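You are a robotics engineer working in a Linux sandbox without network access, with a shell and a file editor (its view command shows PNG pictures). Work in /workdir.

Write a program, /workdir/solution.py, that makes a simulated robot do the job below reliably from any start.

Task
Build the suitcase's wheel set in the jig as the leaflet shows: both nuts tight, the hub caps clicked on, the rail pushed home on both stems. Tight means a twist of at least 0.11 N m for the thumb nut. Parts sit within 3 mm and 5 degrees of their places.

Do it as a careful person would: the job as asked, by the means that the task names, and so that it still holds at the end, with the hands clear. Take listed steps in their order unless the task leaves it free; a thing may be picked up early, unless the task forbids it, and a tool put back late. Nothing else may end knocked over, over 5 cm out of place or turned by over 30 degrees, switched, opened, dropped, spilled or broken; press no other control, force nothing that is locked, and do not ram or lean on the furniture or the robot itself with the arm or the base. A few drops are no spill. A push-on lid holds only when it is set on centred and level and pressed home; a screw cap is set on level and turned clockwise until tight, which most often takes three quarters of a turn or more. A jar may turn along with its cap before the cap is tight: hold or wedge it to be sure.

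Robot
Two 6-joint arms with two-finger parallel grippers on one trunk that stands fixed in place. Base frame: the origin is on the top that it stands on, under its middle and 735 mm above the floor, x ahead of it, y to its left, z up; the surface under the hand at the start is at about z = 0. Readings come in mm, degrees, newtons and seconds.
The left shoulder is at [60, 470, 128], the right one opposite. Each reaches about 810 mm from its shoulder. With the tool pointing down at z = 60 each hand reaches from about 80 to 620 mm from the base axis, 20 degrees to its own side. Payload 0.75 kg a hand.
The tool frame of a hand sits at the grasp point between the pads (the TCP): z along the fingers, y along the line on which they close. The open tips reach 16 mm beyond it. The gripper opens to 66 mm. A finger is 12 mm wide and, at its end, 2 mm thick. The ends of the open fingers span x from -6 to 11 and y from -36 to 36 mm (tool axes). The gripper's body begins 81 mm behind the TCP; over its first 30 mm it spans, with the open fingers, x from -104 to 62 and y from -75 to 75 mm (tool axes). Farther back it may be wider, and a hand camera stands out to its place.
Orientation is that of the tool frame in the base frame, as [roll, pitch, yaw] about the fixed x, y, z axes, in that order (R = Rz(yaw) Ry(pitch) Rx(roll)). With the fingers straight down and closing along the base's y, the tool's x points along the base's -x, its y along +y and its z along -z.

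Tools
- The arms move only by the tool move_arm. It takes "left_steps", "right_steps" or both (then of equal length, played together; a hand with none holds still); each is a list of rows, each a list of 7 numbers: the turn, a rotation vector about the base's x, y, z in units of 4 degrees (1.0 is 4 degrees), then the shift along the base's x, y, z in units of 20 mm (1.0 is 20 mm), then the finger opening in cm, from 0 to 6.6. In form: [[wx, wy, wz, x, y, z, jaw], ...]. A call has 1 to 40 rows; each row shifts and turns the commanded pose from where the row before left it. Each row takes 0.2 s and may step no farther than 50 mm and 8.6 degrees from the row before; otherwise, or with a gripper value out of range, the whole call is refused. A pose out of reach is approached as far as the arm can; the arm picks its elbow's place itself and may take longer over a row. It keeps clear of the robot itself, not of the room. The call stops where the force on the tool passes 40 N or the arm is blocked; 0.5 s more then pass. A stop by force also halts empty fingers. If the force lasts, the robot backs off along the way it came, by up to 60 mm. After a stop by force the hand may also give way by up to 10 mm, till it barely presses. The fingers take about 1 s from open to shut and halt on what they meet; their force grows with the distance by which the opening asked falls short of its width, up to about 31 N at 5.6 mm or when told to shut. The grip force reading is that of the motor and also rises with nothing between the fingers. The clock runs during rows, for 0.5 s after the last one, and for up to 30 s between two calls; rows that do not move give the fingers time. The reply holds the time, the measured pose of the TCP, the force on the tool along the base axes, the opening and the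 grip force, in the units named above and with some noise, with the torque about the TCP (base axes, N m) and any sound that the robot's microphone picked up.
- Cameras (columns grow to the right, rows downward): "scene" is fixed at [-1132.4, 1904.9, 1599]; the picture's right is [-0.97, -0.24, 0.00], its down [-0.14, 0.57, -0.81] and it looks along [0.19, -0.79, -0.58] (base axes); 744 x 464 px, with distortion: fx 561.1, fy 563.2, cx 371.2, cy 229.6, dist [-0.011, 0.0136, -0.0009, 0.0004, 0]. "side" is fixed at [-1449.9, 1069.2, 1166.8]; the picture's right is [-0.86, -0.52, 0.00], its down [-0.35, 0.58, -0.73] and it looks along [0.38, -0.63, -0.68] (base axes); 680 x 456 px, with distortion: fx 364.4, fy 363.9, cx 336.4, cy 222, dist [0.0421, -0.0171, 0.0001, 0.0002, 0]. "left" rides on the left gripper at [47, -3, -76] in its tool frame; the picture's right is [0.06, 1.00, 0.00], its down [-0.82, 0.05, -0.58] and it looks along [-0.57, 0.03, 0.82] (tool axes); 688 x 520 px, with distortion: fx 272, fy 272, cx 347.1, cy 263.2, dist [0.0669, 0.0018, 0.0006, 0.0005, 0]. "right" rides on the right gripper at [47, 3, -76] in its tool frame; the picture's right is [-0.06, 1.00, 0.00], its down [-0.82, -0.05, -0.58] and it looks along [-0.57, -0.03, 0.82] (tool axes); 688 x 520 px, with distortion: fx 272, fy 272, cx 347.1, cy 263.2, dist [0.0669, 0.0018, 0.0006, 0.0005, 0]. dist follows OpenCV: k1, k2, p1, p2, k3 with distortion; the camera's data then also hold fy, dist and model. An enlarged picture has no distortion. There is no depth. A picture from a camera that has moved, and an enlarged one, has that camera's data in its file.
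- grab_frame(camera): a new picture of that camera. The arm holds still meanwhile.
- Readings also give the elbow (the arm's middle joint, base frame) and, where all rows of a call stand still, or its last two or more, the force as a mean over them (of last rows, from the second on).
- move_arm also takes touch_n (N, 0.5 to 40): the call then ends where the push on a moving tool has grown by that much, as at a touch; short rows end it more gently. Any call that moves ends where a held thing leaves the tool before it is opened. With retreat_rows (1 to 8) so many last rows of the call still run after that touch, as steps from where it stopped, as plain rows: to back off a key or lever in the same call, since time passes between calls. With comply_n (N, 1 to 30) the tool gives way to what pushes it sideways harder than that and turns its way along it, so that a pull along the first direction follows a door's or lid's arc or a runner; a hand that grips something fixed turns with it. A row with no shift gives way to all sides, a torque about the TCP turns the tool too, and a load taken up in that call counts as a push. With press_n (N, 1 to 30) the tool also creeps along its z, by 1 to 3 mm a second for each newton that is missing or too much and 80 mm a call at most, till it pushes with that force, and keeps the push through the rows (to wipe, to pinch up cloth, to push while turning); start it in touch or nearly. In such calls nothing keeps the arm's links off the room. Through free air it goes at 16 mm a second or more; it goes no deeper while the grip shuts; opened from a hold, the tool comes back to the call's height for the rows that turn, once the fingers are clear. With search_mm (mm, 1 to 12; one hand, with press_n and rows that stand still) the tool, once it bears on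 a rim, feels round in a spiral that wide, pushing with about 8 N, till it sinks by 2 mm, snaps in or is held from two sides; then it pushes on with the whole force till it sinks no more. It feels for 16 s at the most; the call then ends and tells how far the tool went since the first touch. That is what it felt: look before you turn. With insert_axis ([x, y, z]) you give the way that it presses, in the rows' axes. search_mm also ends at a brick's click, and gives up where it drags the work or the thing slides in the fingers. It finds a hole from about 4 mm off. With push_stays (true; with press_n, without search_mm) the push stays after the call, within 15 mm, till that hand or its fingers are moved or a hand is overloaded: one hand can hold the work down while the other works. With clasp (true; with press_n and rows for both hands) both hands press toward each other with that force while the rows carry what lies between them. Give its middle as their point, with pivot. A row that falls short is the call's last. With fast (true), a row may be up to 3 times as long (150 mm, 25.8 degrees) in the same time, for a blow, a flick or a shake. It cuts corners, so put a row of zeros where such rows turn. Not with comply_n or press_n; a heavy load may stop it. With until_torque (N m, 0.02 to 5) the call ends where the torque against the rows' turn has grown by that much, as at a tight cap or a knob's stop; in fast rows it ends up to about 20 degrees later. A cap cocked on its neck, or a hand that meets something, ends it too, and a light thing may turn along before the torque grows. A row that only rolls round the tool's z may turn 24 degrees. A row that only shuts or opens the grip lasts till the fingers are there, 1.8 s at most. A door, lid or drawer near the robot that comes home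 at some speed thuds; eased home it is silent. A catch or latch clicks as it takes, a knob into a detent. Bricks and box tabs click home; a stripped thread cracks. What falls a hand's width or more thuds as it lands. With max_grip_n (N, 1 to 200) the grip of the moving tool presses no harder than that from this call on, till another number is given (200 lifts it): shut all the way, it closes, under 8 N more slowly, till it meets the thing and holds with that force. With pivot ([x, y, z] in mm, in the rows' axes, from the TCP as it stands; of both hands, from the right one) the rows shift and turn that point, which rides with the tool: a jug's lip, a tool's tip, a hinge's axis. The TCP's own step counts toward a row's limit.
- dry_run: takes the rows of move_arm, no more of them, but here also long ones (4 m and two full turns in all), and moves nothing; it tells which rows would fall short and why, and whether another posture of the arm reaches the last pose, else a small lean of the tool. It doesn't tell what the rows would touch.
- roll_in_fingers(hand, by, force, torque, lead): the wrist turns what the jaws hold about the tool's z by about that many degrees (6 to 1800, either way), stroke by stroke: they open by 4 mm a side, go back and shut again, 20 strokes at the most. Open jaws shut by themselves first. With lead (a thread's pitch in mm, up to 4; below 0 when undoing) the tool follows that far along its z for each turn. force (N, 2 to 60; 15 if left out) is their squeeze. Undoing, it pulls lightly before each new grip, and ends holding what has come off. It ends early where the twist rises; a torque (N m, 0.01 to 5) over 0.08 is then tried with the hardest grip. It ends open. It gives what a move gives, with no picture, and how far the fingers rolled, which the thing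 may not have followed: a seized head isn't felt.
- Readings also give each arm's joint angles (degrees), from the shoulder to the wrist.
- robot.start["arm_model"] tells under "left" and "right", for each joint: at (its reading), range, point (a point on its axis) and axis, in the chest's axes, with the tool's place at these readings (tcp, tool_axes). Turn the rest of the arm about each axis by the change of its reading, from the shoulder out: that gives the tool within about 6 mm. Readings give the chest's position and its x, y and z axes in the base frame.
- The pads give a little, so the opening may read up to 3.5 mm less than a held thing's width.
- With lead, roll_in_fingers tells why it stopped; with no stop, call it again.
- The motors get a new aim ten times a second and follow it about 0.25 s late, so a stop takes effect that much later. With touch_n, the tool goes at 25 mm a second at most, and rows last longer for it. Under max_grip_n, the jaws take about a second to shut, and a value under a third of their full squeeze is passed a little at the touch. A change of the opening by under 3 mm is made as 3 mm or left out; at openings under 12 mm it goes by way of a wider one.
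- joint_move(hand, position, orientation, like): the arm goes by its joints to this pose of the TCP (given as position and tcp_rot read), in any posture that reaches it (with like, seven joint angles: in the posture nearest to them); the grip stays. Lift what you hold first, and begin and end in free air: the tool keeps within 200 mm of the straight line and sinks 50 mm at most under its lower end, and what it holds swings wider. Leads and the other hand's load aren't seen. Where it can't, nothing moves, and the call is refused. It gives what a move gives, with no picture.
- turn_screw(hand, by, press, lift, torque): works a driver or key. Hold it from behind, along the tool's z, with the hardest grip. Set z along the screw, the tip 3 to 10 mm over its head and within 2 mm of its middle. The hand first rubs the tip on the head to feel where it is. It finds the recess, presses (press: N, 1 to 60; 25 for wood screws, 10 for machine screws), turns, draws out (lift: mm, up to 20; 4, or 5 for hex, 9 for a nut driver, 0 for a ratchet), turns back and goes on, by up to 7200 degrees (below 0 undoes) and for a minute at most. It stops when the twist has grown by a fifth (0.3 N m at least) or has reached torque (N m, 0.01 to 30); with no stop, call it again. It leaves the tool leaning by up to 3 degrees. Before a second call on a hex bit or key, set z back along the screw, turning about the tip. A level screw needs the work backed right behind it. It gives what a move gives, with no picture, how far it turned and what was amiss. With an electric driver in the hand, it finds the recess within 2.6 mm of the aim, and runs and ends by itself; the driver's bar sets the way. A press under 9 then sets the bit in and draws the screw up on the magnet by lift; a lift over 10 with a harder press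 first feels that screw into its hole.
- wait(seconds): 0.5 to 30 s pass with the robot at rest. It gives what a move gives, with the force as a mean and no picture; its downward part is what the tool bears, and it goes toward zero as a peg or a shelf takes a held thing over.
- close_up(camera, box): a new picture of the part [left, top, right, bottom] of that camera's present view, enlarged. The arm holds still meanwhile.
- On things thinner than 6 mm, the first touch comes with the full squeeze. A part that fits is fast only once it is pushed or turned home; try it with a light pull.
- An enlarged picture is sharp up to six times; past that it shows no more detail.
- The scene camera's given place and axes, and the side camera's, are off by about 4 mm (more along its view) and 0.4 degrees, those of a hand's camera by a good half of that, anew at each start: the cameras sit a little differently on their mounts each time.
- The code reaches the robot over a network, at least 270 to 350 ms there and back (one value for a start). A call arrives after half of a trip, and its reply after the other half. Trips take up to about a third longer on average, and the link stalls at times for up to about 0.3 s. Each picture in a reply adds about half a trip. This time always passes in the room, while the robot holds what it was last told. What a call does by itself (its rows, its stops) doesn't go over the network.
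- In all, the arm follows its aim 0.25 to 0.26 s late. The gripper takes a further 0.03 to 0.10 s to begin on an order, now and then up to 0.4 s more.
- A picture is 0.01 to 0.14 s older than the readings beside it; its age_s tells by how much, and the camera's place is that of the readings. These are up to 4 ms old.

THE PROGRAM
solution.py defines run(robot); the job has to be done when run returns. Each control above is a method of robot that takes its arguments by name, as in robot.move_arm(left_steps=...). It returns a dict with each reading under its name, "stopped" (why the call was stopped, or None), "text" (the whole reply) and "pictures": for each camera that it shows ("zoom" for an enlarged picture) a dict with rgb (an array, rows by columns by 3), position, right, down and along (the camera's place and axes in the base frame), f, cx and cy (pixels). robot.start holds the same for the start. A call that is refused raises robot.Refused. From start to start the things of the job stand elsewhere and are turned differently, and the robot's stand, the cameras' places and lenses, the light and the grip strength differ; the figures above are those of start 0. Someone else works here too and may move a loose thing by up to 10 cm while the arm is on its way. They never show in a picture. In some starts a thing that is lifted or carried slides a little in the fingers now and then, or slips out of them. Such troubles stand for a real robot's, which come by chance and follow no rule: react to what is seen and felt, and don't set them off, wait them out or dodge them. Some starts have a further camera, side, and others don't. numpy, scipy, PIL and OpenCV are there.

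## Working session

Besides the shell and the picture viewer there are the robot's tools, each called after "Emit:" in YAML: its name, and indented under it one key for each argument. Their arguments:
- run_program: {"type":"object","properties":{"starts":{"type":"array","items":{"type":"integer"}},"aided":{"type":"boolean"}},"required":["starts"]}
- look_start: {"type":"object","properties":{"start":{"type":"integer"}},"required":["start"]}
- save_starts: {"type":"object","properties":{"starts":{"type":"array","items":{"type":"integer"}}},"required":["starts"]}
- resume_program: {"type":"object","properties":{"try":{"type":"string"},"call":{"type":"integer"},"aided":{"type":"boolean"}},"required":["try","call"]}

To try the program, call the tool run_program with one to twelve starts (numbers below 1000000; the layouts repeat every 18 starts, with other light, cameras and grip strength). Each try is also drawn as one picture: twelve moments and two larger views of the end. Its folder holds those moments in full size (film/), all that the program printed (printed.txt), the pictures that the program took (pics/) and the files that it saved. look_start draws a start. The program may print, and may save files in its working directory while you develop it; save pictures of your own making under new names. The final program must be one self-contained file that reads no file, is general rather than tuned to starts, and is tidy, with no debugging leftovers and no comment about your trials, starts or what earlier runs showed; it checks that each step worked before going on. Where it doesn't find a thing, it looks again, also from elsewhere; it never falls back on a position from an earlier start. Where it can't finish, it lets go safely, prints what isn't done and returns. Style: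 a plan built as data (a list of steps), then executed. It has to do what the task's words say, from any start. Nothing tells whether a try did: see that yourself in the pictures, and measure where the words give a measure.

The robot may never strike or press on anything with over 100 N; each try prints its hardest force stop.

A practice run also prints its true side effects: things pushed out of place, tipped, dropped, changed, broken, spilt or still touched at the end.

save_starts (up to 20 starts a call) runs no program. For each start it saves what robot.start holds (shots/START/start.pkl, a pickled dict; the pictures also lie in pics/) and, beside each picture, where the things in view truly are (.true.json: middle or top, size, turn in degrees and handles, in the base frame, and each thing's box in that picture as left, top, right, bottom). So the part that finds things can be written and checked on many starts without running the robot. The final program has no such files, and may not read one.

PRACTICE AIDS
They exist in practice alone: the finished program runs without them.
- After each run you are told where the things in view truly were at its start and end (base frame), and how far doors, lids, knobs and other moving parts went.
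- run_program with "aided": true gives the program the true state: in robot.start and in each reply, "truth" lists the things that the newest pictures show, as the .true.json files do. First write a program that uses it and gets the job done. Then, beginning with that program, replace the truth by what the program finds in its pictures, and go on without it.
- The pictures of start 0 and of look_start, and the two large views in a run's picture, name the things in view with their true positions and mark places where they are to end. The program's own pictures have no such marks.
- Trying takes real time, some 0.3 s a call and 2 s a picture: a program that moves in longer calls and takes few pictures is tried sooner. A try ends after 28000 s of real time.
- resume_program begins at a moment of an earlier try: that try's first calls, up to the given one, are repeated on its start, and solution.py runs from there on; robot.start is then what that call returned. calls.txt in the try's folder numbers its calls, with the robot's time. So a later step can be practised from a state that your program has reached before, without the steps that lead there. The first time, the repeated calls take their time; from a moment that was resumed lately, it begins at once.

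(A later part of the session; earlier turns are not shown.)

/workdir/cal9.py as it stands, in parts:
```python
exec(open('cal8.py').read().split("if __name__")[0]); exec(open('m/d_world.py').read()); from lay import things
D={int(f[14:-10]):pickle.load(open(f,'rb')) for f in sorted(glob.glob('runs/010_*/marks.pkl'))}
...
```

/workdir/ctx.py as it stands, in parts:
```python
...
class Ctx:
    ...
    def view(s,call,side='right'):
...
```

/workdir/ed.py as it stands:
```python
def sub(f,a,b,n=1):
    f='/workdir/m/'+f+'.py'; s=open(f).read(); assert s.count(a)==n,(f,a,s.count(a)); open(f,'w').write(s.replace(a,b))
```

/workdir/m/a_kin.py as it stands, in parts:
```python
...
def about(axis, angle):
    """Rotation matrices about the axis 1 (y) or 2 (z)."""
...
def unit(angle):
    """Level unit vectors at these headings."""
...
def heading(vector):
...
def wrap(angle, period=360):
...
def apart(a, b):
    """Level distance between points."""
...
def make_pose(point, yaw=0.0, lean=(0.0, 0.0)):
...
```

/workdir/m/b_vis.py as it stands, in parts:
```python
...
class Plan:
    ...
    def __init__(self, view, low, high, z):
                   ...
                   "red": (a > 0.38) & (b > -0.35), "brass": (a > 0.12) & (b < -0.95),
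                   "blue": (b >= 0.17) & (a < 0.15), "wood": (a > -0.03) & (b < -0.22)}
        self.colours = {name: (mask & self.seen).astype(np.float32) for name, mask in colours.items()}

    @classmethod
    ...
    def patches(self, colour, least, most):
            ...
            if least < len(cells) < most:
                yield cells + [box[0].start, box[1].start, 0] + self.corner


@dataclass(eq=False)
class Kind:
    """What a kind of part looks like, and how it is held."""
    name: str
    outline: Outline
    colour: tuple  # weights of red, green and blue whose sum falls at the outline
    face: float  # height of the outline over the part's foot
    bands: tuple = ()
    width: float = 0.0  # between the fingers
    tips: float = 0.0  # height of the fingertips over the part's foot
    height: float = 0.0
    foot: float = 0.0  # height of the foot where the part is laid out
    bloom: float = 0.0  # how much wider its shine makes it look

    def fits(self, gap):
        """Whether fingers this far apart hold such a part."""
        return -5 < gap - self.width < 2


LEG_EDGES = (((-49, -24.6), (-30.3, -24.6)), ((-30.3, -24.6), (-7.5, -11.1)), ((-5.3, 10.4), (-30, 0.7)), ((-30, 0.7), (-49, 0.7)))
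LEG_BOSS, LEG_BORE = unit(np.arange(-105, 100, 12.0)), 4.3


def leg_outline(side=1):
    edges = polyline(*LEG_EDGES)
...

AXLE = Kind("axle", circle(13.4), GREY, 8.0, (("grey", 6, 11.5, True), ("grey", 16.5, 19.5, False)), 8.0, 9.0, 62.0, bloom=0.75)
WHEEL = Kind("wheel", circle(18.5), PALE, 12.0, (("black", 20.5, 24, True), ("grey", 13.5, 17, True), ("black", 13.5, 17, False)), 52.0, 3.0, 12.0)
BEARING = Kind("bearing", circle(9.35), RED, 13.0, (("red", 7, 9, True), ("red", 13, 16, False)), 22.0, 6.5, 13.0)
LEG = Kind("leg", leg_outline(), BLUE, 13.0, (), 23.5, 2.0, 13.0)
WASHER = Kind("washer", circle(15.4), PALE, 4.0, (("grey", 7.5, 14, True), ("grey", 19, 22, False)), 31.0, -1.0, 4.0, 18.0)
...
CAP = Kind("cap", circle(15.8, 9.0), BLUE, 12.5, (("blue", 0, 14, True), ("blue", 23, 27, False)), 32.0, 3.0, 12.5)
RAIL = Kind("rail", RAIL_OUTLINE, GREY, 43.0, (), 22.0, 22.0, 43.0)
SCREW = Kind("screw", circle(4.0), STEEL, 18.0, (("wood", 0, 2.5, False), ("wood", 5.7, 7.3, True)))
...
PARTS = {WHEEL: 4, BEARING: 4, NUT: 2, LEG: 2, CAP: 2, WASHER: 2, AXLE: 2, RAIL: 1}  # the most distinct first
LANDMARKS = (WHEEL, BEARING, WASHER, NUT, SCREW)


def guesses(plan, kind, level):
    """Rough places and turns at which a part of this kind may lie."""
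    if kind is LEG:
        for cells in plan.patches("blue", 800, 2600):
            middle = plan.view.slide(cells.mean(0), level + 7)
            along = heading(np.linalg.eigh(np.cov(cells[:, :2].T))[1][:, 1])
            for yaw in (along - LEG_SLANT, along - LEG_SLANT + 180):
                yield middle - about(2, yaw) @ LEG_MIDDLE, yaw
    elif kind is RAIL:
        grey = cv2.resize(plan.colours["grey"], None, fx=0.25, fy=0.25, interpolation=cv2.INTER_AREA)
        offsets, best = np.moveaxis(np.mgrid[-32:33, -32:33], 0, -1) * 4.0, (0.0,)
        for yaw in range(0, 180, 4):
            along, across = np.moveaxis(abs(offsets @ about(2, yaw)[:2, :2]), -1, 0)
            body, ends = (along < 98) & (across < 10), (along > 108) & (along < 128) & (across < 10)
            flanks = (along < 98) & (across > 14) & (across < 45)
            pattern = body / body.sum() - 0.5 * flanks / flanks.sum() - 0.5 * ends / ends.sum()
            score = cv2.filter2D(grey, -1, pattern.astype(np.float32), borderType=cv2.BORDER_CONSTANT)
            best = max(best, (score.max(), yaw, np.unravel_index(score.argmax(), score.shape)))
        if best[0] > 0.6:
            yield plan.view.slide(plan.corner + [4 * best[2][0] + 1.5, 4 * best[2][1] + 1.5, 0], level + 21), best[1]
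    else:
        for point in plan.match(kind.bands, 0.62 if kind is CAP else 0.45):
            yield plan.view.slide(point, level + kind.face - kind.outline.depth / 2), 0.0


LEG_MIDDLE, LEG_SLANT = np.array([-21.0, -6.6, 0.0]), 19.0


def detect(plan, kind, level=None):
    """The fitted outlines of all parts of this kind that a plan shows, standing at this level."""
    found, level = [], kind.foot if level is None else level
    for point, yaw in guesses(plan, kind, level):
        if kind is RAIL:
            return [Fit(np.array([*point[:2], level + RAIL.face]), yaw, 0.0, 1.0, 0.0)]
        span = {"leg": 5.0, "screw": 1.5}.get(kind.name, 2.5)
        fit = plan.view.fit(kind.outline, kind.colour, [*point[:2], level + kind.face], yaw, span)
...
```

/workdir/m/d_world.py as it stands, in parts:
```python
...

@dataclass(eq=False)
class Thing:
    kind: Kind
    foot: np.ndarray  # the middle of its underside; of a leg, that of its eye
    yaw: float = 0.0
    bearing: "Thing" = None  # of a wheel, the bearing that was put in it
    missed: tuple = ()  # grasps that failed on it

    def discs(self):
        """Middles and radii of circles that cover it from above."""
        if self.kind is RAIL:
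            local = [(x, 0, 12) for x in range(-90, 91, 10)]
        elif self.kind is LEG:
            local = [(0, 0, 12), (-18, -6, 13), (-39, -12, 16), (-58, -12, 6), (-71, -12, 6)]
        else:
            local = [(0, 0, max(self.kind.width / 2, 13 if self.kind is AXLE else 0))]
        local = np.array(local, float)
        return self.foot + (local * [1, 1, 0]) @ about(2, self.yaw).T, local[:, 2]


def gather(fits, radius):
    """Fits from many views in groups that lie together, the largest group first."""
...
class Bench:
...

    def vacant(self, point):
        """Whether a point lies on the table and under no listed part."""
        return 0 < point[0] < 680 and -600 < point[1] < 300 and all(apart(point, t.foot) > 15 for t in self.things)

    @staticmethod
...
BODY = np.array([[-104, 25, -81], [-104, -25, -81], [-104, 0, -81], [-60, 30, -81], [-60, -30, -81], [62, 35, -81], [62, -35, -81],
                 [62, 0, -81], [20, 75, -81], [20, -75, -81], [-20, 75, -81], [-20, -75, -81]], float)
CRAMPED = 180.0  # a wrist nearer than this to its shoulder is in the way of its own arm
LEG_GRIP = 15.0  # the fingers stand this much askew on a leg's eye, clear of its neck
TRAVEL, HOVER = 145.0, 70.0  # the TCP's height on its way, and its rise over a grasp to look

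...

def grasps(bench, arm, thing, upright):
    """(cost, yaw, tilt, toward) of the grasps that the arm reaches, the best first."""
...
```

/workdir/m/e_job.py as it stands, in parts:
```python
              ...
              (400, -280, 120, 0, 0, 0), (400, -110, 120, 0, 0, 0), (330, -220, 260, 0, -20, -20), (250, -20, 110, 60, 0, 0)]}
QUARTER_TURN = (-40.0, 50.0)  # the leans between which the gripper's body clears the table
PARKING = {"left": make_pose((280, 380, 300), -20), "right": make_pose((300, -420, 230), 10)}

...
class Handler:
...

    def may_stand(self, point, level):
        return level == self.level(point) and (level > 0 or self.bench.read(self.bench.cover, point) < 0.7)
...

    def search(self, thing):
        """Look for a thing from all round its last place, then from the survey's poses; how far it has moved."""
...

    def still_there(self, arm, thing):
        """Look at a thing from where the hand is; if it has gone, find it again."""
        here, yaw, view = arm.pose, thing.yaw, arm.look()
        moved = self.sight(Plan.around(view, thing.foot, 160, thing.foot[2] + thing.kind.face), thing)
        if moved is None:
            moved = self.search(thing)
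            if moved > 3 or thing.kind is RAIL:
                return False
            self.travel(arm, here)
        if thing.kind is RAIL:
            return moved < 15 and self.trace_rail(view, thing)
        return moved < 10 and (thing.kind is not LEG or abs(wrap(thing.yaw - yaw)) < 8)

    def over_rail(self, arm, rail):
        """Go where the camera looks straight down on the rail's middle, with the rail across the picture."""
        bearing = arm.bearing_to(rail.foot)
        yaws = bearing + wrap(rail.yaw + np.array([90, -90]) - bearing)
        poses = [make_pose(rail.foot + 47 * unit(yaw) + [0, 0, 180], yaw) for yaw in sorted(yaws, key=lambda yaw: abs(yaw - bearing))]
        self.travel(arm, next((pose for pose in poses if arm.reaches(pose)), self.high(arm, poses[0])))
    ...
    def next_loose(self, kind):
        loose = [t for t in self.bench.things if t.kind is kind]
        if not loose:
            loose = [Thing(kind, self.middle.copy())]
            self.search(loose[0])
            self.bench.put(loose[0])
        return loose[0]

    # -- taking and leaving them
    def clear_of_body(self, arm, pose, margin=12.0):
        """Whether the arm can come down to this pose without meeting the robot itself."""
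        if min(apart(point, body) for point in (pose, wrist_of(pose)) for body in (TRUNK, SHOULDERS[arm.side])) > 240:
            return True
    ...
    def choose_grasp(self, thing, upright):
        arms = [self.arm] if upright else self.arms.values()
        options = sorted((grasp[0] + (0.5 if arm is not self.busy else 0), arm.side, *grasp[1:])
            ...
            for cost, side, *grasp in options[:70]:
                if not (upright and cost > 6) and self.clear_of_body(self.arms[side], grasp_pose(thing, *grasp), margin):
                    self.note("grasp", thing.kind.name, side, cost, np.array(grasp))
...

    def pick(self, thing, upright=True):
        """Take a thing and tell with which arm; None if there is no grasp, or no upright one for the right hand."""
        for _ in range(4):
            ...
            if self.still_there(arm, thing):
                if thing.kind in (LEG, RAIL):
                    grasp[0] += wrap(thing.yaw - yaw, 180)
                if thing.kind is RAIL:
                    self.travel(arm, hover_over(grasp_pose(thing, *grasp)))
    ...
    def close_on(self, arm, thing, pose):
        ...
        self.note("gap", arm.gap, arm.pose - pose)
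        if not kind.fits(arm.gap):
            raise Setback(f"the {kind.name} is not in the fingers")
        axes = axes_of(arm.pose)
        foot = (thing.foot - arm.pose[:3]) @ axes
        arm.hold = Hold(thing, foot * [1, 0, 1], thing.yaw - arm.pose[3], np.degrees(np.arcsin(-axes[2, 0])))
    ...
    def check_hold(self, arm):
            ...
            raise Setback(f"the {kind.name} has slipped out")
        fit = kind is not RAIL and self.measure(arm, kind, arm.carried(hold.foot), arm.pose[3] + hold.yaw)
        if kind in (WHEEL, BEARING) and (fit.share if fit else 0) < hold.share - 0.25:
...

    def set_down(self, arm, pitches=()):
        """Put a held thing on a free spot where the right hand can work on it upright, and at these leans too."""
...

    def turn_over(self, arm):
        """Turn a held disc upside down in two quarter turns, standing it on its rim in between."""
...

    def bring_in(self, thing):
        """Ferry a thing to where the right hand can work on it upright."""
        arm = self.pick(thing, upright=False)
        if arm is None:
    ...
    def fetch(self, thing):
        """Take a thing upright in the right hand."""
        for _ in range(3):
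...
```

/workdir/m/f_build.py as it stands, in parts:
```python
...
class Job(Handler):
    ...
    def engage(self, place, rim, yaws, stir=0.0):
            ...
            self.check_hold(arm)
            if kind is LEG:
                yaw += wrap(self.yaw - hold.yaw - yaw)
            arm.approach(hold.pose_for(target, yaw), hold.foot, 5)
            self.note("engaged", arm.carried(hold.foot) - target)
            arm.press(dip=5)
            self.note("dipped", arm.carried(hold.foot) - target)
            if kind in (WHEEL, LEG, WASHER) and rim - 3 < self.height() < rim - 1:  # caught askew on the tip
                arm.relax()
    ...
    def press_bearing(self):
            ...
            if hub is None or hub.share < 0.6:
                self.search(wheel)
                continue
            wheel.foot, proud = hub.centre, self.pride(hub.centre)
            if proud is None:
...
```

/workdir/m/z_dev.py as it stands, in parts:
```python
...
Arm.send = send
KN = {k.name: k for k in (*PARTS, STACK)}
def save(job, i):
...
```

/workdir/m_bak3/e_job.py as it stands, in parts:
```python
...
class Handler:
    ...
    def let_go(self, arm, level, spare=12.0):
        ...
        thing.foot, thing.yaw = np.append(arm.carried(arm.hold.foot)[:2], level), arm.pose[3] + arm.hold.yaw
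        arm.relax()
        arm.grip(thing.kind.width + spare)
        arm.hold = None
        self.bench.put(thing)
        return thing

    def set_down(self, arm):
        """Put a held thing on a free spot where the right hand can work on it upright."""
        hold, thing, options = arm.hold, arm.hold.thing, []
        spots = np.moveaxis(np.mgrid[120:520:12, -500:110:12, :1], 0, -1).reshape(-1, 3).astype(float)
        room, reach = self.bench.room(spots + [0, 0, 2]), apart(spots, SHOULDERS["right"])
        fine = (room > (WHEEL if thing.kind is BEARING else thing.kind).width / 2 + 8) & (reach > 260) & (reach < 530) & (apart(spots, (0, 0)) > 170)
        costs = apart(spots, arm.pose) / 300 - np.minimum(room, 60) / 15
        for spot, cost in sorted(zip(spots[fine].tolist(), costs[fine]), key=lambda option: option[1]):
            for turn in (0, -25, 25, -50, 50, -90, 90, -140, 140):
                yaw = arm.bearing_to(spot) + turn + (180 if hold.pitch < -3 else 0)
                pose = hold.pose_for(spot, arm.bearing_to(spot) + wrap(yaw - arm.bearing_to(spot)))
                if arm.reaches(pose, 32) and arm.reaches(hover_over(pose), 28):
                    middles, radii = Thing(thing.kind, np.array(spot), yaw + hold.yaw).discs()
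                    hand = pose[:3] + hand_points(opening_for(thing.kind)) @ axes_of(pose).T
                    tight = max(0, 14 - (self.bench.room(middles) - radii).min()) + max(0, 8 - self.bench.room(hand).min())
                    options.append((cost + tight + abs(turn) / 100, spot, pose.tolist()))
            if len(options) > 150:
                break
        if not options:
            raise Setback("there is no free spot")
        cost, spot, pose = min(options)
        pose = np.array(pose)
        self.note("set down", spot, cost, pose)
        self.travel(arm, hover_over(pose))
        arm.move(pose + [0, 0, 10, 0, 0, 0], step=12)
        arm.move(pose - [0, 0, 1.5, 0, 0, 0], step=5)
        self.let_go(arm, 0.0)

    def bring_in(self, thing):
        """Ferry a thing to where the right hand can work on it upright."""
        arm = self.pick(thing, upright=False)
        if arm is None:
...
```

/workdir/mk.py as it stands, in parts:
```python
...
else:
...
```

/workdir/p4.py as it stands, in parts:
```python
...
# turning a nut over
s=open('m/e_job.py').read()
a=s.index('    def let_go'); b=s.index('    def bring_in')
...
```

```bash
cd /workdir; cat > solution.py <<'E'
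import numpy as np
def show(robot, tag):
    r = robot.grab_frame(camera="right")
    T = r['truth']; T = T.get('things', T) if isinstance(T, dict) else T
    print(tag, *[f"{t['name'].split()[-1]}{t['centre']}z{t['foot_top_z']}t{t['tilt']}".replace(' ', '') for t in T if 'centre' in t and t['name'].split()[-1] in ('axle', 'wheel', 'bearing') and np.hypot(t['centre'][0]-375, t['centre'][1]+94) < 130])
def run(robot):
    s = robot.start; print({k: s[k] for k in s if k.startswith('right_')}, s['stopped'])
    show(robot, 'start')
E
```

```text
(no output)
```

Emit:
resume_program:
  try: "049_start208"
  call: 358
  aided: true

```text
start 208: the program ran to its end; ended at 667 s after 1 calls; force stops 0; side effects: wheel wheel10 is still touched; picture: runs/052_start208/film.png
truly, at the start (base frame, mm): wheel axle middle [222.0, -358.0, 31.0], turned -36.0 degrees; wheel bearing middle [250.0, 50.0, 7.0], turned 28.0 degrees; suitcase wheel middle [51.0, -179.0, 6.0], turned 111.0 degrees; suitcase wheel middle [567.0, 81.0, 6.0], turned -108.0 degrees; castor leg middle [458.0, -199.0, 7.0], turned -19.0 degrees; wheel washer middle [304.0, -419.0, 20.0], turned -74.0 degrees; wheel axle middle [476.0, -455.0, 31.0], turned 164.0 degrees; suitcase wheel middle [116.0, 46.0, 6.0], turned 100.0 degrees; wheel bearing middle [21.0, -302.0, 7.0], turned -58.0 degrees; suitcase wheel middle [306.0, 143.0, 6.0], turned 179.0 degrees; castor leg middle [425.0, 3.0, 7.0], turned -129.0 degrees; wheel washer middle [321.0, -479.0, 20.0], turned -74.0 degrees; castor rail middle [225.0, -142.0, 22.0], turned -90.0 degrees; hub cap middle [541.0, -488.0, 6.0], turned -94.0 degrees; thumb nut middle [415.0, -379.0, 5.0], turned -81.0 degrees; hub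 cap middle [187.0, -488.0, 6.0], turned 167.0 degrees
truly, at the end (base frame, mm): wheel bearing middle [250.0, 50.0, 7.0], turned 28.0 degrees; suitcase wheel middle [376.0, -245.0, 26.0], turned 17.0 degrees; suitcase wheel middle [567.0, 81.0, 6.0], turned -108.0 degrees; castor leg middle [458.0, -199.0, 7.0], turned -19.0 degrees; wheel washer middle [304.0, -419.0, 20.0], turned -74.0 degrees; wheel axle middle [375.0, -95.0, 43.0], turned -149.0 degrees; wheel bearing middle [374.0, -95.0, 54.0], turned 14.0 degrees; suitcase wheel middle [374.0, -95.0, 53.0], turned 16.0 degrees; wheel bearing middle [376.0, -244.0, 28.0], turned -163.0 degrees; suitcase wheel middle [306.0, 143.0, 6.0], turned 179.0 degrees; castor leg middle [425.0, 3.0, 7.0], turned -129.0 degrees; wheel washer middle [321.0, -479.0, 20.0], turned -74.0 degrees; castor rail middle [225.0, -142.0, 22.0], turned -90.0 degrees; hub cap middle [541.0, -488.0, 6.0], turned -94.0 degrees; thumb nut middle [415.0, -379.0, 5.0], turned -81.0 degrees; hub cap middle [187.0, -488.0, 6.0], turned 167.0 degrees
{'right_position': [373.9, -95.1, 65.2], 'right_tcp_rot': [179.8, -0.6, 178.0], 'right_contact_force': [1.4, 1.0, 2.4], 'right_wrist_torque': [-0.14, 0.13, -0.04], 'right_finger_gap': 50.4, 'right_finger_force': 26.0, 'right_joint angles': [49.8, 30.6, 0.0, 77.1, 0.7, 72.6, 51.5], 'right_elbow': [192.1, -314.1, 356.0]} None
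start axle[375.0,-95.0,43.0]z[12.0,74.0]t1 bearing[374.0,-95.0,54.0]z[47.0,60.0]t1 wheel[374.0,-95.0,53.0]z[47.0,59.0]t1
```

Emit:
resume_program:
  try: "049_start208"
  call: 359
  aided: true

```text
start 208: the program ran to its end; ended at 668 s after 1 calls; force stops 0; side effects: none; picture: runs/053_start208/film.png
truly, at the start (base frame, mm): wheel axle middle [222.0, -358.0, 31.0], turned -36.0 degrees; wheel bearing middle [250.0, 50.0, 7.0], turned 28.0 degrees; suitcase wheel middle [51.0, -179.0, 6.0], turned 111.0 degrees; suitcase wheel middle [567.0, 81.0, 6.0], turned -108.0 degrees; castor leg middle [458.0, -199.0, 7.0], turned -19.0 degrees; wheel washer middle [304.0, -419.0, 20.0], turned -74.0 degrees; wheel axle middle [476.0, -455.0, 31.0], turned 164.0 degrees; suitcase wheel middle [116.0, 46.0, 6.0], turned 100.0 degrees; wheel bearing middle [21.0, -302.0, 7.0], turned -58.0 degrees; suitcase wheel middle [306.0, 143.0, 6.0], turned 179.0 degrees; castor leg middle [425.0, 3.0, 7.0], turned -129.0 degrees; wheel washer middle [321.0, -479.0, 20.0], turned -74.0 degrees; castor rail middle [225.0, -142.0, 22.0], turned -90.0 degrees; hub cap middle [541.0, -488.0, 6.0], turned -94.0 degrees; thumb nut middle [415.0, -379.0, 5.0], turned -81.0 degrees; hub cap middle [187.0, -488.0, 6.0], turned 167.0 degrees
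truly, at the end (base frame, mm): wheel bearing middle [250.0, 50.0, 7.0], turned 28.0 degrees; suitcase wheel middle [376.0, -245.0, 26.0], turned 17.0 degrees; suitcase wheel middle [567.0, 81.0, 6.0], turned -108.0 degrees; castor leg middle [458.0, -199.0, 7.0], turned -19.0 degrees; wheel washer middle [304.0, -419.0, 20.0], turned -74.0 degrees; wheel axle middle [480.0, -85.0, 31.0], turned 88.0 degrees; wheel bearing middle [480.0, -85.0, 7.0], turned -33.0 degrees; suitcase wheel middle [481.0, -85.0, 8.0], turned -54.0 degrees; suitcase wheel middle [306.0, 143.0, 6.0], turned 179.0 degrees; castor leg middle [425.0, 3.0, 7.0], turned -129.0 degrees; wheel washer middle [321.0, -479.0, 20.0], turned -74.0 degrees; castor rail middle [225.0, -142.0, 22.0], turned -90.0 degrees; hub cap middle [541.0, -488.0, 6.0], turned -94.0 degrees; thumb nut middle [415.0, -379.0, 5.0], turned -81.0 degrees; hub cap middle [187.0, -488.0, 6.0], turned 167.0 degrees; wheel set leaflet middle [617.0, -221.0, 133.0], turned -89.0 degrees
{'right_position': [376.0, -95.5, 51.5], 'right_tcp_rot': [179.7, -0.5, 177.7], 'right_contact_force': [1.0, -0.5, 2.2], 'right_wrist_torque': [-0.14, 0.12, -0.01], 'right_finger_gap': 15.6, 'right_finger_force': 0.0, 'right_joint angles': [49.6, 31.6, 0.0, 78.1, 0.7, 70.5, 51.6], 'right_elbow': [195.1, -312.1, 352.0]} stopped in row 4 (right hand): the held thing left the tool; the commanded pose is now the measured one
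start axle[480.0,-84.0,31.0]z[-1.0,63.0]t177 bearing[481.0,-85.0,7.0]z[0.0,13.0]t180 wheel[481.0,-85.0,8.0]z[2.0,15.0]t179
```

```bash
cd /workdir; python - <<'E'
from ed import sub
# ---- seeing
sub('b_vis','''                   "blue": (b >= 0.17) & (a < 0.15), "wood": (a > -0.03) & (b < -0.22)}
''','''                   "blue": (b >= 0.17) & (a < 0.15), "wood": (a > -0.03) & (b < -0.22)}
        colours["off table"], colours["off wood"] = ~table, ~colours["wood"] | colours["brass"]
''')
sub('b_vis','''                yield cells + [box[0].start, box[1].start, 0] + self.corner

''','''                yield cells + [box[0].start, box[1].start, 0] + self.corner

    def silhouette(self, kind, colour, point, level):
        """The place near a point, and the turn, at which a kind's solids best cover a patch of this colour."""
        window = cv2.getRectSubPix(self.colours[colour] + np.float32(0.5) * ~self.seen, (181, 181), (point - self.corner)[1::-1].tolist())
        foot, fits = at_height(self.view.slide(point, level + kind.face), level), []
        for yaw in np.arange(0, kind.period, 5.0):
            shape = np.zeros((141, 141), np.uint8)
            for solid in kind.solids:
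                corners = self.view.slide(foot + solid @ about(2, yaw).T, point[2]) - point + 70
                cv2.fillConvexPoly(shape, cv2.convexHull(np.int32(16 * corners[:, 1::-1])), 1, shift=4)
            rim = cv2.dilate(shape, np.ones((9, 9))) - shape
            scores = cv2.matchTemplate(window, np.float32(shape / shape.sum() - rim / rim.sum()), cv2.TM_CCORR)
            best = point + [*np.subtract(np.unravel_index(scores.argmax(), scores.shape), 20), 0]
            fits.append(Fit(self.view.slide(best, level + kind.face), yaw, 0.0, scores.max(), 0.0))
        return max(fits, key=lambda fit: fit.share)

''')
sub('b_vis','''@dataclass(eq=False)
class Kind:
''','''@dataclass
class Tipping:
    """How a fallen part is tipped into its next posture."""
    result: "Kind"
    heights: tuple  # of the point that it is turned about, before and after
    leans: tuple = (-40.0, 50.0)  # of the tool, before and after; within these the gripper's body clears the table
    toward: float = 0.0  # the heading of the lean, from the tool's own


@dataclass(eq=False)
class Kind:
''')
sub('b_vis','''    bloom: float = 0.0  # how much wider its shine makes it look

''','''    bloom: float = 0.0  # how much wider its shine makes it look
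    period: float = 0.0  # the turn after which it looks the same, if it is not round
    skew: float = 0.0  # how far the fingers stand askew on it
    discs: tuple = ()  # (x, y, radius) of circles that cover it from above, if the one between the fingers does not
    solids: tuple = ()  # its convex pieces, if it shows no level face
    tipping: Tipping = None  # only if it has fallen over

    @property
    def proper(self):
        return self.tipping.result.proper if self.tipping else self

''')
sub('b_vis','''LEG_BOSS, LEG_BORE = unit(np.arange(-105, 100, 12.0)), 4.3
''','''LEG_BOSS, LEG_BORE = unit(np.arange(-105, 100, 12.0)), 4.3
LEG_DISCS = np.array([(0, 0, 12), (-18, -6, 13), (-39, -12, 16), (-58, -12, 6), (-71, -12, 6)])
LEG_MIDDLE, LEG_SLANT = np.array([-21.0, -6.6, 0.0]), 19.0  # the centre and the long axis of its blue body
''')
sub('b_vis','''LEG_MIDDLE, LEG_SLANT = np.array([-21.0, -6.6, 0.0]), 19.0


def detect''','''def detect''')
sub('b_vis','''8.0, 9.0, 62.0, bloom=0.75)''','''8.0, 9.0, 62.0,
            bloom=0.75, discs=((0, 0, 13),))''')
sub('b_vis','''(), 23.5, 2.0, 13.0)''','''(), 23.5, 2.0, 13.0, period=360, skew=15, discs=LEG_DISCS)''')
sub('b_vis','''(), 22.0, 22.0, 43.0)''','''(), 22.0, 22.0, 43.0, period=180, discs=[(x, 0, 12) for x in range(-90, 91, 10)])''')
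sub('b_vis','''LANDMARKS = (WHEEL, BEARING, WASHER, NUT, SCREW)

''','''LANDMARKS = (WHEEL, BEARING, WASHER, NUT, SCREW)


def cylinder(radius, *centres):
    """Points on upright circles that face along x, round these centres (x, z)."""
    ring = radius * unit(np.arange(0, 360, 22.5))[:, ::-1]
    return np.vstack([ring + [x, 0, z] for x, z in centres])


def on_rim(kind):
    radius, half = kind.width / 2, kind.height / 2
    return Kind(f"{kind.name} on its rim", None, None, radius, (), kind.width, radius - 6.5, kind.width, period=180,
                solids=(cylinder(radius, (-half, radius), (half, radius)),), tipping=Tipping(kind, (radius, 7.5)))


def upturned(kind):
    return replace(kind, name=f"upturned {kind.name}", tips=0.5, tipping=Tipping(ON_RIM[kind], (kind.height / 2, kind.width / 2)))


ON_RIM = {kind: on_rim(kind) for kind in (WHEEL, BEARING, WASHER, NUT, CAP)}
UPTURNED = {kind: upturned(kind) for kind in (NUT, CAP)}
LYING_AXLE = Kind("lying axle", None, None, 9.0, (), 8.0, 1.5, 26.0, period=360, discs=[(x, 0, 13) for x in (-24, -8, 8, 24)],
                  solids=(cylinder(7.5, (-29.5, 14.3), (-23.5, 13.3)), cylinder(13.2, (-24, 13.2), (-21, 13.2)), cylinder(4, (-22, 13), (31, 4))),
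                  tipping=Tipping(AXLE, (9.0, 30.0), (-42.0, 56.0)))
EDGED_LEG = Kind("leg on its edge", None, None, 15.0, (), 13.0, 10.0, 36.0, period=360, discs=[(x, 0, 9) for x in range(-48, 37, 12)],
                 solids=(cylinder(6.5, (-24, 7), (-24, 20), (36, 12), (36, 26)), cylinder(5.5, (-51, 13), (-24, 13))),
                 tipping=Tipping(LEG, (0.0, 5.0), (0.0, 42.0), -90.0))
UPTURNED_LEG = replace(LEG, name="upturned leg", outline=leg_outline(-1), tips=0.5, skew=-15, discs=LEG_DISCS * [1, -1, 1],
                       tipping=Tipping(LEG, (6.5, 70.0), (-40.0, 78.0)))
FALLEN = (*ON_RIM.values(), LYING_AXLE, UPTURNED_LEG, EDGED_LEG)  # the postures that can be told by sight

''')
sub('b_vis','''    if kind is LEG:
        for cells in plan.patches("blue", 800, 2600):
            middle = plan.view.slide(cells.mean(0), level + 7)
            along = heading(np.linalg.eigh(np.cov(cells[:, :2].T))[1][:, 1])
            for yaw in (along - LEG_SLANT, along - LEG_SLANT + 180):
                yield middle - about(2, yaw) @ LEG_MIDDLE, yaw
''','''    if kind.proper is LEG:
        side = 1 if kind is LEG else -1
        for cells in plan.patches("blue", 800, 2600):
            middle = plan.view.slide(cells.mean(0), level + 7)
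            along = heading(np.linalg.eigh(np.cov(cells[:, :2].T))[1][:, 1]) - side * LEG_SLANT
            for yaw in (along, along + 180):
                yield middle - about(2, yaw) @ (LEG_MIDDLE * [1, side, 1]), yaw
''')
sub('b_vis','''0.62 if kind is CAP else''','''0.62 if kind.proper is CAP else''')
sub('b_vis','''    for point, yaw in guesses(plan, kind, level):
''','''    if kind.solids:
        ground, clear = "off wood" if level else "off table", 14 + kind.height / 2
        spots = plan.match(((ground, 0, 3, True), (ground, clear, clear + 6, False)), 0.33)
        return [fit for fit in (plan.silhouette(kind, ground, spot, level) for spot in spots) if fit.share > LEAST]
    for point, yaw in guesses(plan, kind, level):
''')
sub('b_vis','''span = {"leg": 5.0, "screw": 1.5}.get(kind.name, 2.5)''','''span = {LEG: 5.0, SCREW: 1.5}.get(kind.proper, 2.5)''')
sub('b_vis','''def detect(plan''','''LEAST = 0.6


def detect(plan''')
sub('d_world','''        if self.kind is RAIL:
            local = [(x, 0, 12) for x in range(-90, 91, 10)]
        elif self.kind is LEG:
            local = [(0, 0, 12), (-18, -6, 13), (-39, -12, 16), (-58, -12, 6), (-71, -12, 6)]
        else:
            local = [(0, 0, max(self.kind.width / 2, 13 if self.kind is AXLE else 0))]
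        local = np.array(local, float)
''','''        local = np.array(self.kind.discs if len(self.kind.discs) else [(0, 0, self.kind.width / 2)], float)
''')
E
python mk.py final; cat > t_sil.py <<'E'
import sys, json, glob, time, cv2, numpy as np, solution as S
from pc import files
S.LEAST = 0.35
def load(f):
    j = json.load(open(f[:-4] + '.json')); p = {k: np.array(v) if isinstance(v, list) else v for k, v in j.items()}
    p['rgb'] = cv2.imread(f)[..., ::-1].copy(); return p
def views(run, names):
    cast = {s: S.colour_cast([load(f) for f in sorted(glob.glob(f'{run}/pics/0[0-9][0-9]_{s}.png'))[1:14]]) for s in ('left', 'right')}
    for n in names:
        p = load(f'{run}/pics/{n}.png'); yield n, S.View(p, cast[n.split('_')[1]], p['position'], S.camera_axes(p))
if __name__ == '__main__':
    m = files('runs/050_start208'); ims = []
    for run, names, kind, at in (('runs/050_start208', [m[k].split('/')[-1][:-4] for k in (141, 144, 146)], S.LYING_AXLE, (500, -391)),
                             ('runs/049_start200', ['505_right', '508_right', '510_right'], S.EDGED_LEG, (248, 38)),
                             ('runs/049_start201', ['663_right', '666_right', '669_right'], S.ON_RIM[S.BEARING], (188, -185))):
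        for n, v in views(run, names):
            plan = S.Plan.below(v); t = time.time(); fits = S.detect(plan, kind, 0)
            print(run[-3:], n, f'{time.time()-t:.1f}s', [(f.centre[:2].round().tolist(), int(f.yaw), round(float(f.share), 2)) for f in sorted(fits, key=lambda f: -f.share)[:4]])
            q = S.Plan.around(v, at, 75); cells = np.moveaxis(np.mgrid[:150, :150, :1], 0, -1)[:, :, 0] + q.corner
            rgb = np.clip(v.sample(v.rgb, cells) * 1.3, 0, 255).astype(np.uint8)[..., ::-1]
            mask = np.dstack([q.colours['off table'] * 255] * 3).astype(np.uint8); mask[~q.seen] = 100
            ims.append(cv2.resize(np.hstack([rgb, mask]), None, fx=1.5, fy=1.5))
    cv2.imwrite('v/a.png', np.vstack([np.hstack(ims[i:i + 3]) for i in (0, 3, 6)]))
E
rm -f v/a.png; python t_sil.py
```

```text
208 170_right 0.5s [([546.0, -491.0], 345, 0.44), ([549.0, -427.0], 350, 0.43)]
208 173_right 0.6s [([498.0, -386.0], 65, 0.81), ([525.0, -403.0], 90, 0.43), ([667.0, -545.0], 165, 0.37), ([522.0, -476.0], 145, 0.36)]
208 175_right 1.0s [([501.0, -391.0], 65, 0.82), ([478.0, -186.0], 290, 0.52), ([433.0, -390.0], 325, 0.43), ([297.0, -397.0], 180, 0.42)]
200 505_right 0.1s [([249.0, 31.0], 130, 0.72)]
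200 508_right 1.0s [([238.0, 38.0], 125, 0.65), ([257.0, -85.0], 90, 0.52), ([202.0, -153.0], 90, 0.46), ([399.0, -71.0], 270, 0.41)]
200 510_right 0.3s [([252.0, 15.0], 125, 0.46), ([281.0, -62.0], 180, 0.38), ([297.0, 128.0], 100, 0.38)]
201 663_right 0.2s [([187.0, -172.0], 115, 0.73), ([113.0, -190.0], 100, 0.49)]
201 666_right 0.5s [([191.0, -170.0], 15, 0.64), ([223.0, 64.0], 160, 0.49), ([261.0, -36.0], 175, 0.47), ([2.0, -34.0], 5, 0.38)]
201 669_right 0.7s [([183.0, -162.0], 15, 0.69), ([214.0, 67.0], 175, 0.5), ([149.0, -253.0], 5, 0.47), ([72.0, -202.0], 80, 0.47)]
```

View /workdir/v/a.png

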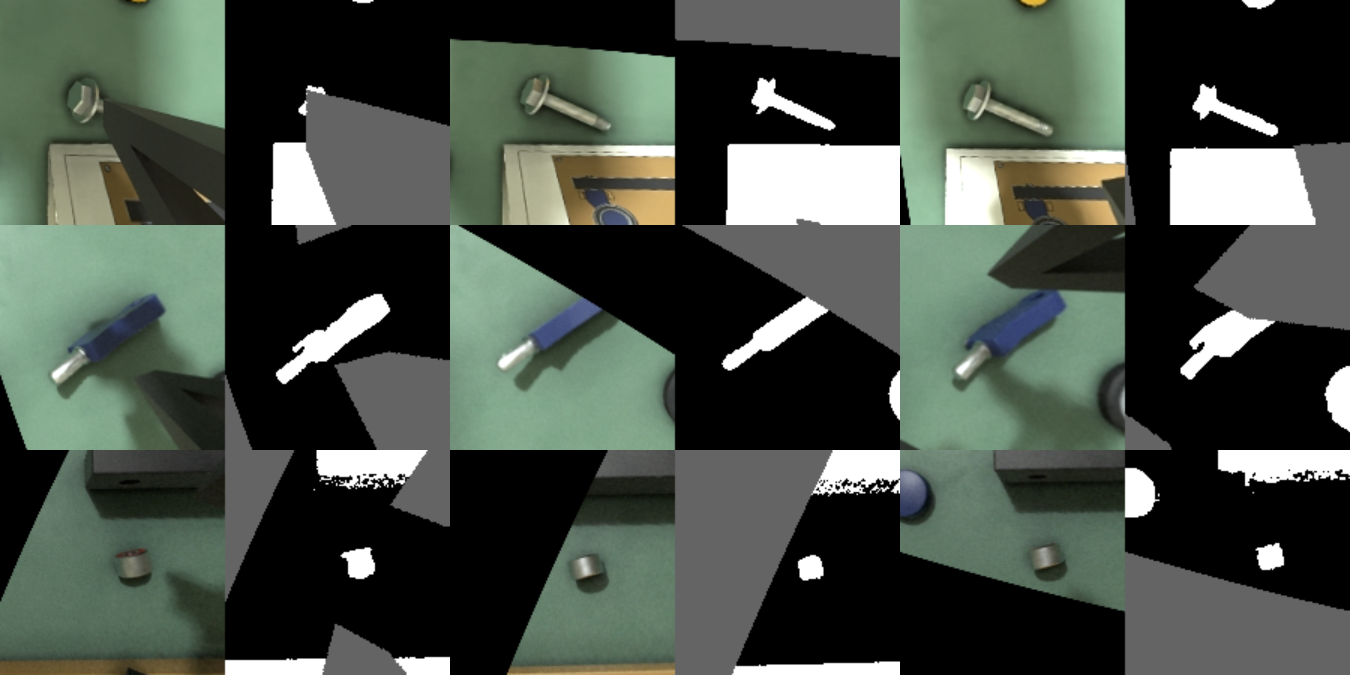

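```bash
cd /workdir; python - <<'E'
from ed import sub
import re
sub('b_vis','''LEAST = 0.6


''','')
sub('b_vis','fit.share > LEAST]','fit.share > 0.58]')
sub('b_vis','np.arange(0, kind.period, 5.0)','np.arange(0, max(kind.period, 180), 5.0)')
sub('b_vis','''        colours["off table"], colours["off wood"] = ~table, ~colours["wood"] | colours["brass"]
''','''        colours["off table"], colours["off wood"] = ~table, ~colours["wood"]
''')
sub('b_vis','''    radius, half = kind.width / 2, kind.height / 2
    return Kind(f"{kind.name} on its rim", None, None, radius, (), kind.width, radius - 6.5, kind.width, period=180,
''','''    radius, half = kind.width / 2, kind.height / 2
    period = 90 if kind is BEARING else 180  # its flanks mirror the table, and what is left looks square
    return Kind(f"{kind.name} on its rim", None, None, radius, (), kind.width, radius - 6.5, kind.width, period=period,
''')
# ---- world
sub('d_world','''    def vacant(self, point):
        """Whether a point lies on the table and under no listed part."""
        return 0 < point[0] < 680 and -600 < point[1] < 300 and all(apart(point, t.foot) > 15 for t in self.things)
''','''    def vacant(self, point):
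        """Whether a point lies in the work area and under no listed part."""
        return in_work_area(point) and all(apart(point, t.foot) > 15 for t in self.things)
''')
sub('d_world','''def gather(fits''','''def in_work_area(point):
    return -40 < point[0] < 680 and -600 < point[1] < 300


def gather(fits''')
sub('d_world','''[20, 75, -81], [20, -75, -81], [-20, 75, -81], [-20, -75, -81]], float)''','''[20, 75, -81], [20, -75, -81], [-20, 75, -81], [-20, -75, -81],
                 [55, 30, -130], [55, -30, -130], [50, 0, -165], [50, 0, -200]], float)''')
sub('d_world','''LEG_GRIP = 15.0  # the fingers stand this much askew on a leg's eye, clear of its neck
''','')
s=open('m/d_world.py').read()
i=s.index('def grasps(')
s=s[:i]+'''def body_distance(arm, pose):
    """How far the hand and the wrist stay from the trunk and from their shoulder."""
    return min(apart(point, body) for point in (pose, wrist_of(pose)) for body in (TRUNK, SHOULDERS[arm.side]))


def crowding(bench, thing, pose):
    """What it costs that other things stand close to the hand."""
    tight = np.maximum(7 - bench.room(pose[:3] + hand_points(opening_for(thing.kind)) @ axes_of(pose).T, thing), 0)
    return 0.3 * np.linalg.norm(tight[:-len(BODY)]) + 0.15 * np.linalg.norm(tight[-len(BODY):])


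def tipping_poses(thing, start):
    """From the grasp of a fallen thing: the poses that swing it round in the air, put it down and draw back."""
    (before, after), leans, toward = thing.kind.tipping.heights, thing.kind.tipping.leans, thing.kind.tipping.toward
    pivot, poses = (thing.foot + [0, 0, before] - start[:3]) @ axes_of(start), []
    aloft = [(lean, max(before, after) + 14, 0) for lean in np.linspace(*leans, 7)]
    for lean, height, back in aloft + [(leans[1], after, 0), (leans[1], after, 30)]:
        poses.append(make_pose(thing.foot + [0, 0, height], start[3], lean * unit(start[3] + toward - 90)[:2]))
        poses[-1][:3] -= axes_of(poses[-1]) @ (pivot + [0, 0, back])
    return poses


def tipping_grasp(bench, arm, thing):
    """(cost, yaw, tilt, toward) of the grasp from which a fallen thing is tipped."""
    bearing, tipping = arm.bearing_to(thing.foot), thing.kind.tipping
    yaw = bearing + wrap(thing.yaw + thing.kind.skew - bearing)
    grasp = (yaw, tipping.leans[0], yaw + tipping.toward)
    start = grasp_pose(thing, *grasp)
    poses = [hover_over(start), start, *tipping_poses(thing, start)]
    if not all(arm.reaches(pose, 32) and arm.joints_for(pose)[4] > 16 and body_distance(arm, pose) > 200 for pose in poses):
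        return (np.inf, *grasp)
    return (4 * max(crowding(bench, thing, pose) for pose in poses), *grasp)


def grasps(bench, arm, thing, to_work):
    """(cost, yaw, tilt, toward) of the grasps that the arm reaches; one that only ferries the thing may lean."""
    kind, bearing, found = thing.kind, arm.bearing_to(thing.foot), []
    if to_work and kind.tipping:
        return [tipping_grasp(bench, arm, thing)]
    if kind.skew:
        yaws = [(thing.yaw + kind.skew * share + half, 0.75 * abs(share - 1)) for share in (1, 0.33, 1.47) for half in (0, 180)]
    elif kind.period:
        yaws = [(thing.yaw, 0), (thing.yaw + 180, 0)]
    else:
        yaws = [(bearing + turn, 0) for turn in range(-160, 161, 10)]
    inward = 180 * (apart(thing.foot, SHOULDERS[arm.side]) < CRAMPED)
    for yaw, cost in yaws:
        yaw = bearing + wrap(yaw - bearing)
        ahead = bearing + wrap(yaw - bearing, 180)
        headings = np.array([ahead, (ahead + bearing) / 2, bearing] if kind.skew else [ahead]) + inward
        for tilt, toward in [(0, 0)] + [(t, h) for t in (8, 14, 20, 27, 34) for h in headings if not to_work]:
            pose = grasp_pose(thing, yaw, tilt, toward)
            sideways = tilt * abs(np.sin(np.radians(toward - yaw)))
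            if sideways < 24 and arm.reaches(pose, 32) and arm.reaches(hover_over(pose), 28):
                repeats = sum(abs(yaw - old[0]) < 25 and tilt == old[1] for old in thing.missed)
                ease = ((yaw - bearing) / 130) ** 2 + 0.04 * tilt + 0.2 * sideways
                found.append((cost + crowding(bench, thing, pose) + folding(arm, pose) + repeats + ease, yaw, tilt, toward))
    return found


'''
open('m/d_world.py','w').write(s)
# ---- handler
sub('e_job','''QUARTER_TURN = (-40.0, 50.0)  # the leans between which the gripper's body clears the table
''','')
s=open('m/e_job.py').read()
i,j=s.index('    def may_stand('),s.index('    def search(')
s=s[:i]+'''    def may_be(self, thing, kind, point, level, view):
        """Whether a sighting in this posture, at this point and level, can be the thing."""
        bench, moved = self.bench, apart(point, thing.foot)
        others = bench.others(thing, -1 if thing.foot[2] in (0, BOARD_TOP) else 8)
        if any(apart(point, t.foot) < 15 for t in others if (kind, t.kind) != (WHEEL, BEARING)):
            return False
        if kind.solids and bench.room(view.slide(point, level + np.arange(3, 80, 12)[:, None]), thing).min() < 0:
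            return False
        if moved < 8 and kind is thing.kind:
            return level == thing.foot[2]
        in_range = in_work_area(point) and (moved < 300 or thing not in bench.things)
        return in_range and level == self.level(point) and (level > 0 or bench.read(bench.cover, point) < 0.7)

    def sight(self, plan, thing):
        """Update a loose thing, posture and all, from a plan; how far it has moved, or None if it does not show."""
        proper = thing.kind.proper
        for kind in dict.fromkeys([thing.kind, proper] + [fallen for fallen in FALLEN if fallen.proper is proper]):
            fits = [fit for level in {0, BOARD_TOP, thing.foot[2]} for fit in detect(plan, kind, level)
                    if self.may_be(thing, kind, fit.centre, level, plan.view)]
            if fits:
                fit = min(fits, key=lambda f: apart(f.centre, thing.foot))
                moved = apart(fit.centre, thing.foot)
                thing.kind, thing.foot = kind, np.append(fit.centre[:2], round(fit.centre[2] - kind.face, 3))
                thing.yaw += wrap(fit.yaw - thing.yaw, kind.period) if kind.period else 0
                self.note("sight", kind.name, thing.foot, moved, fit.yaw, fit.growth, fit.share)
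                return moved

'''+s[j:]
i,j=s.index('    def still_there('),s.index('    def over_rail(')
s=s[:i]+'''    def still_there(self, arm, thing):
        """Look at a thing from where the hand is; if it has gone, find it again."""
        here, kind, yaw, view = arm.pose, thing.kind, thing.yaw, arm.look()
        moved = self.sight(Plan.around(view, thing.foot, 160, thing.foot[2] + kind.face), thing)
        hidden = moved is None
        if hidden:
            moved = self.search(thing)
        if thing.kind is not kind:
            raise Setback(f"found the {thing.kind.name} instead")
        if hidden:
            if moved > 3 or kind is RAIL:
                return False
            self.travel(arm, here)
        if kind is RAIL:
            return moved < 15 and self.trace_rail(view, thing)
        return moved < 10 and abs(thing.yaw - yaw) < (16 if kind.solids else 8)

'''+s[j:]
i,j=s.index('    def turn_over('),s.index('    def bring_in(')
s=s[:i]+'''    def tip(self, thing):
        """Tip a fallen thing into its next posture."""
        arm = self.arm
        self.fetch(thing)
        *swing, down, back = tipping_poses(thing, arm.pose)
        arm.glide(*swing)
        arm.approach(down, TIP, 5)
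        self.note("tipped", arm.pose - down)
        self.let_go(arm, thing.foot[2])
        thing.kind = thing.kind.tipping.result
        arm.move(back, step=8)
        arm.move(self.high(arm, make_pose(back[:3], back[3])))

'''+s[j:]
i,j=s.index('    def set_down('),s.index('    def tip(')
s=s[:i]+'''    def set_down(self, arm):
        """Put a held thing on a free spot where the right hand can work on it."""
        hold, kind, options = arm.hold, arm.hold.thing.kind, []
        spots = np.moveaxis(np.mgrid[120:520:12, -500:110:12, :1], 0, -1).reshape(-1, 3).astype(float)
        room, reach = self.bench.room(spots + [0, 0, 2]), apart(spots, SHOULDERS["right"])
        fine = (room > (WHEEL if kind is BEARING else kind).width / 2 + 8) & (reach > 260) & (reach < 530) & (apart(spots, TRUNK) > 170)
        costs = apart(spots, arm.pose) / 300 - np.minimum(room, 60) / 15
        for spot, cost in sorted(zip(spots[fine].tolist(), costs[fine]), key=lambda option: option[1]):
            for turn in (0, -25, 25, -50, 50, -90, 90, -130, 130, -160, 160):
                pose = hold.pose_for(spot, arm.bearing_to(spot) + turn)
                if not (arm.reaches(pose, 32) and arm.reaches(hover_over(pose), 28)):
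                    continue
                placed = Thing(kind, np.array(spot), pose[3] + hold.yaw)
                tipping = tipping_grasp(self.bench, self.arm, placed)[0] if kind.tipping else 0
                if tipping < 12:
                    (middles, radii), hand = placed.discs(), pose[:3] + hand_points(opening_for(kind)) @ axes_of(pose).T
                    tight = max(0, 14 - (self.bench.room(middles) - radii).min()) + max(0, 8 - self.bench.room(hand).min())
                    options.append((cost + tight + tipping + folding(arm, pose) + abs(turn) / 100, pose))
            if len(options) > 200:
                break
        options.sort(key=lambda option: option[0])
        pose = next((pose for _, pose in options[:70] if self.clear_of_body(arm, pose)), None)
        if pose is None:
            raise Setback("there is no free spot")
        self.note("set down", pose, options[0][0], len(options))
        self.travel(arm, hover_over(pose))
        arm.move(pose + [0, 0, 10, 0, 0, 0], step=12)
        arm.move(pose - [0, 0, 1.5, 0, 0, 0], step=5)
        return self.let_go(arm, 0.0)

'''+s[j:]
s=s.replace('upright=False','to_work=False').replace('upright=True','to_work=True').replace('thing, upright)','thing, to_work)').replace('if upright else','if to_work else').replace('(upright and cost','(to_work and cost')
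open('m/e_job.py','w').write(s)
sub('e_job','''        loose = [t for t in self.bench.things if t.kind is kind]
        if not loose:
            loose = [Thing(kind, self.middle.copy())]
            self.search(loose[0])
            self.bench.put(loose[0])
        return loose[0]
''','''        """The next part of this kind to be used, set right if it has fallen over."""
        thing = next((t for t in self.bench.things if t.kind.proper is kind), None)
        if thing is None:
            thing = Thing(kind, self.middle.copy())
            self.search(thing)
            self.bench.put(thing)
        while thing.kind.tipping:
            self.tip(thing)
        return thing
''')
sub('e_job','''        if min(apart(point, body) for point in (pose, wrist_of(pose)) for body in (TRUNK, SHOULDERS[arm.side])) > 240:''','''        if body_distance(arm, pose) > 240:''')
sub('e_job','''"""Take a thing and tell with which arm; None if there is no grasp, or no upright one for the right hand."""''','''"""Take a thing and tell with which arm; None if there is no grasp, or none with which the right hand can work."""''')
sub('e_job','''                if thing.kind in (LEG, RAIL):
                    grasp[0] += wrap(thing.yaw - yaw, 180)
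''','''                grasp += (thing.yaw - yaw) * np.array([1, 0, 1])
''')
sub('e_job','''        if not kind.fits(arm.gap):
            raise Setback(f"the {kind.name} is not in the fingers")
        axes''','''        if not kind.fits(arm.gap):
            thing.yaw += 90 * (kind.period == 90)  # it looks square, so it lies the other way
            raise Setback(f"the {kind.name} is not in the fingers")
        axes''')
sub('e_job','''fit = kind is not RAIL and self.measure(''','''fit = kind is not RAIL and not kind.solids and self.measure(''')
sub('e_job','''"""Ferry a thing to where the right hand can work on it upright."""''','''"""Ferry a thing to where the right hand can work on it."""''')
sub('e_job','''"""Take a thing upright in the right hand."""''','''"""Take a thing in the right hand, ready to fit it or to tip it."""''')
sub('f_build','''                arm.relax()
                arm.move(arm.pose + [0, 0, 30, 0, 0, 0], step=8)
                self.turn_over(arm)
                raise Setback("the nut was upside down")''','''                arm.relax()
                arm.move(arm.pose + [0, 0, 30, 0, 0, 0], step=8)
                nut.kind = UPTURNED[NUT]
                raise Setback("the nut is upside down")''')
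sub('f_build','''                self.search(wheel)
                continue
''','''                self.search(wheel)
                raise Setback("the wheel has been moved")
''')
sub('f_build','tries=6','tries=10')
sub('z_dev','''KN = {k.name: k for k in (*PARTS, STACK)}''','''KN = {k.name: k for k in (*PARTS, STACK, *FALLEN, *UPTURNED.values())}''')
E
grep -n "upright" m/*.py | cut -c1-150; python mk.py final; python -c "import solution"; ls runs/050_start208/*.gz; grep -n "^== " runs/050_start208/log.txt
```

```text
m/b_vis.py:270:    """Points on upright circles that face along x, round these centres (x, z)."""
m/c_arm.py:169:        Only the shoulder and the elbow are wound up, so a blocked hand stays upright and in its place.
runs/050_start208/state1.pkl.gz
runs/050_start208/state2.pkl.gz
1:== 0 survey the bench (call 0, t 0, cpu 1)
6:== 1 axle 1 in its pocket (call 86, t 158, cpu 47)
28:== 2 axle 2 in its pocket (call 124, t 257, cpu 48)
```

```bash
cd /workdir; python - <<'E'
from ed import sub
sub('e_job','''                grasp += (thing.yaw - yaw) * np.array([1, 0, 1])
''','''                grasp = np.add(grasp, [thing.yaw - yaw, 0, thing.yaw - yaw])
''')
E
cat > x/e_forget.py <<'E'
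_restore = restore
def restore(job, f):
    r = _restore(job, f); a = job.arm; a.read(job.robot._r.wait(seconds=0.5)); a.forget(); a.opening = 66.0
    job.recover(); return r
E
python mk.py resume=runs/050_start208/state2.pkl.gz exp=x/e_forget.py last=3
```

```text
(no output)
```

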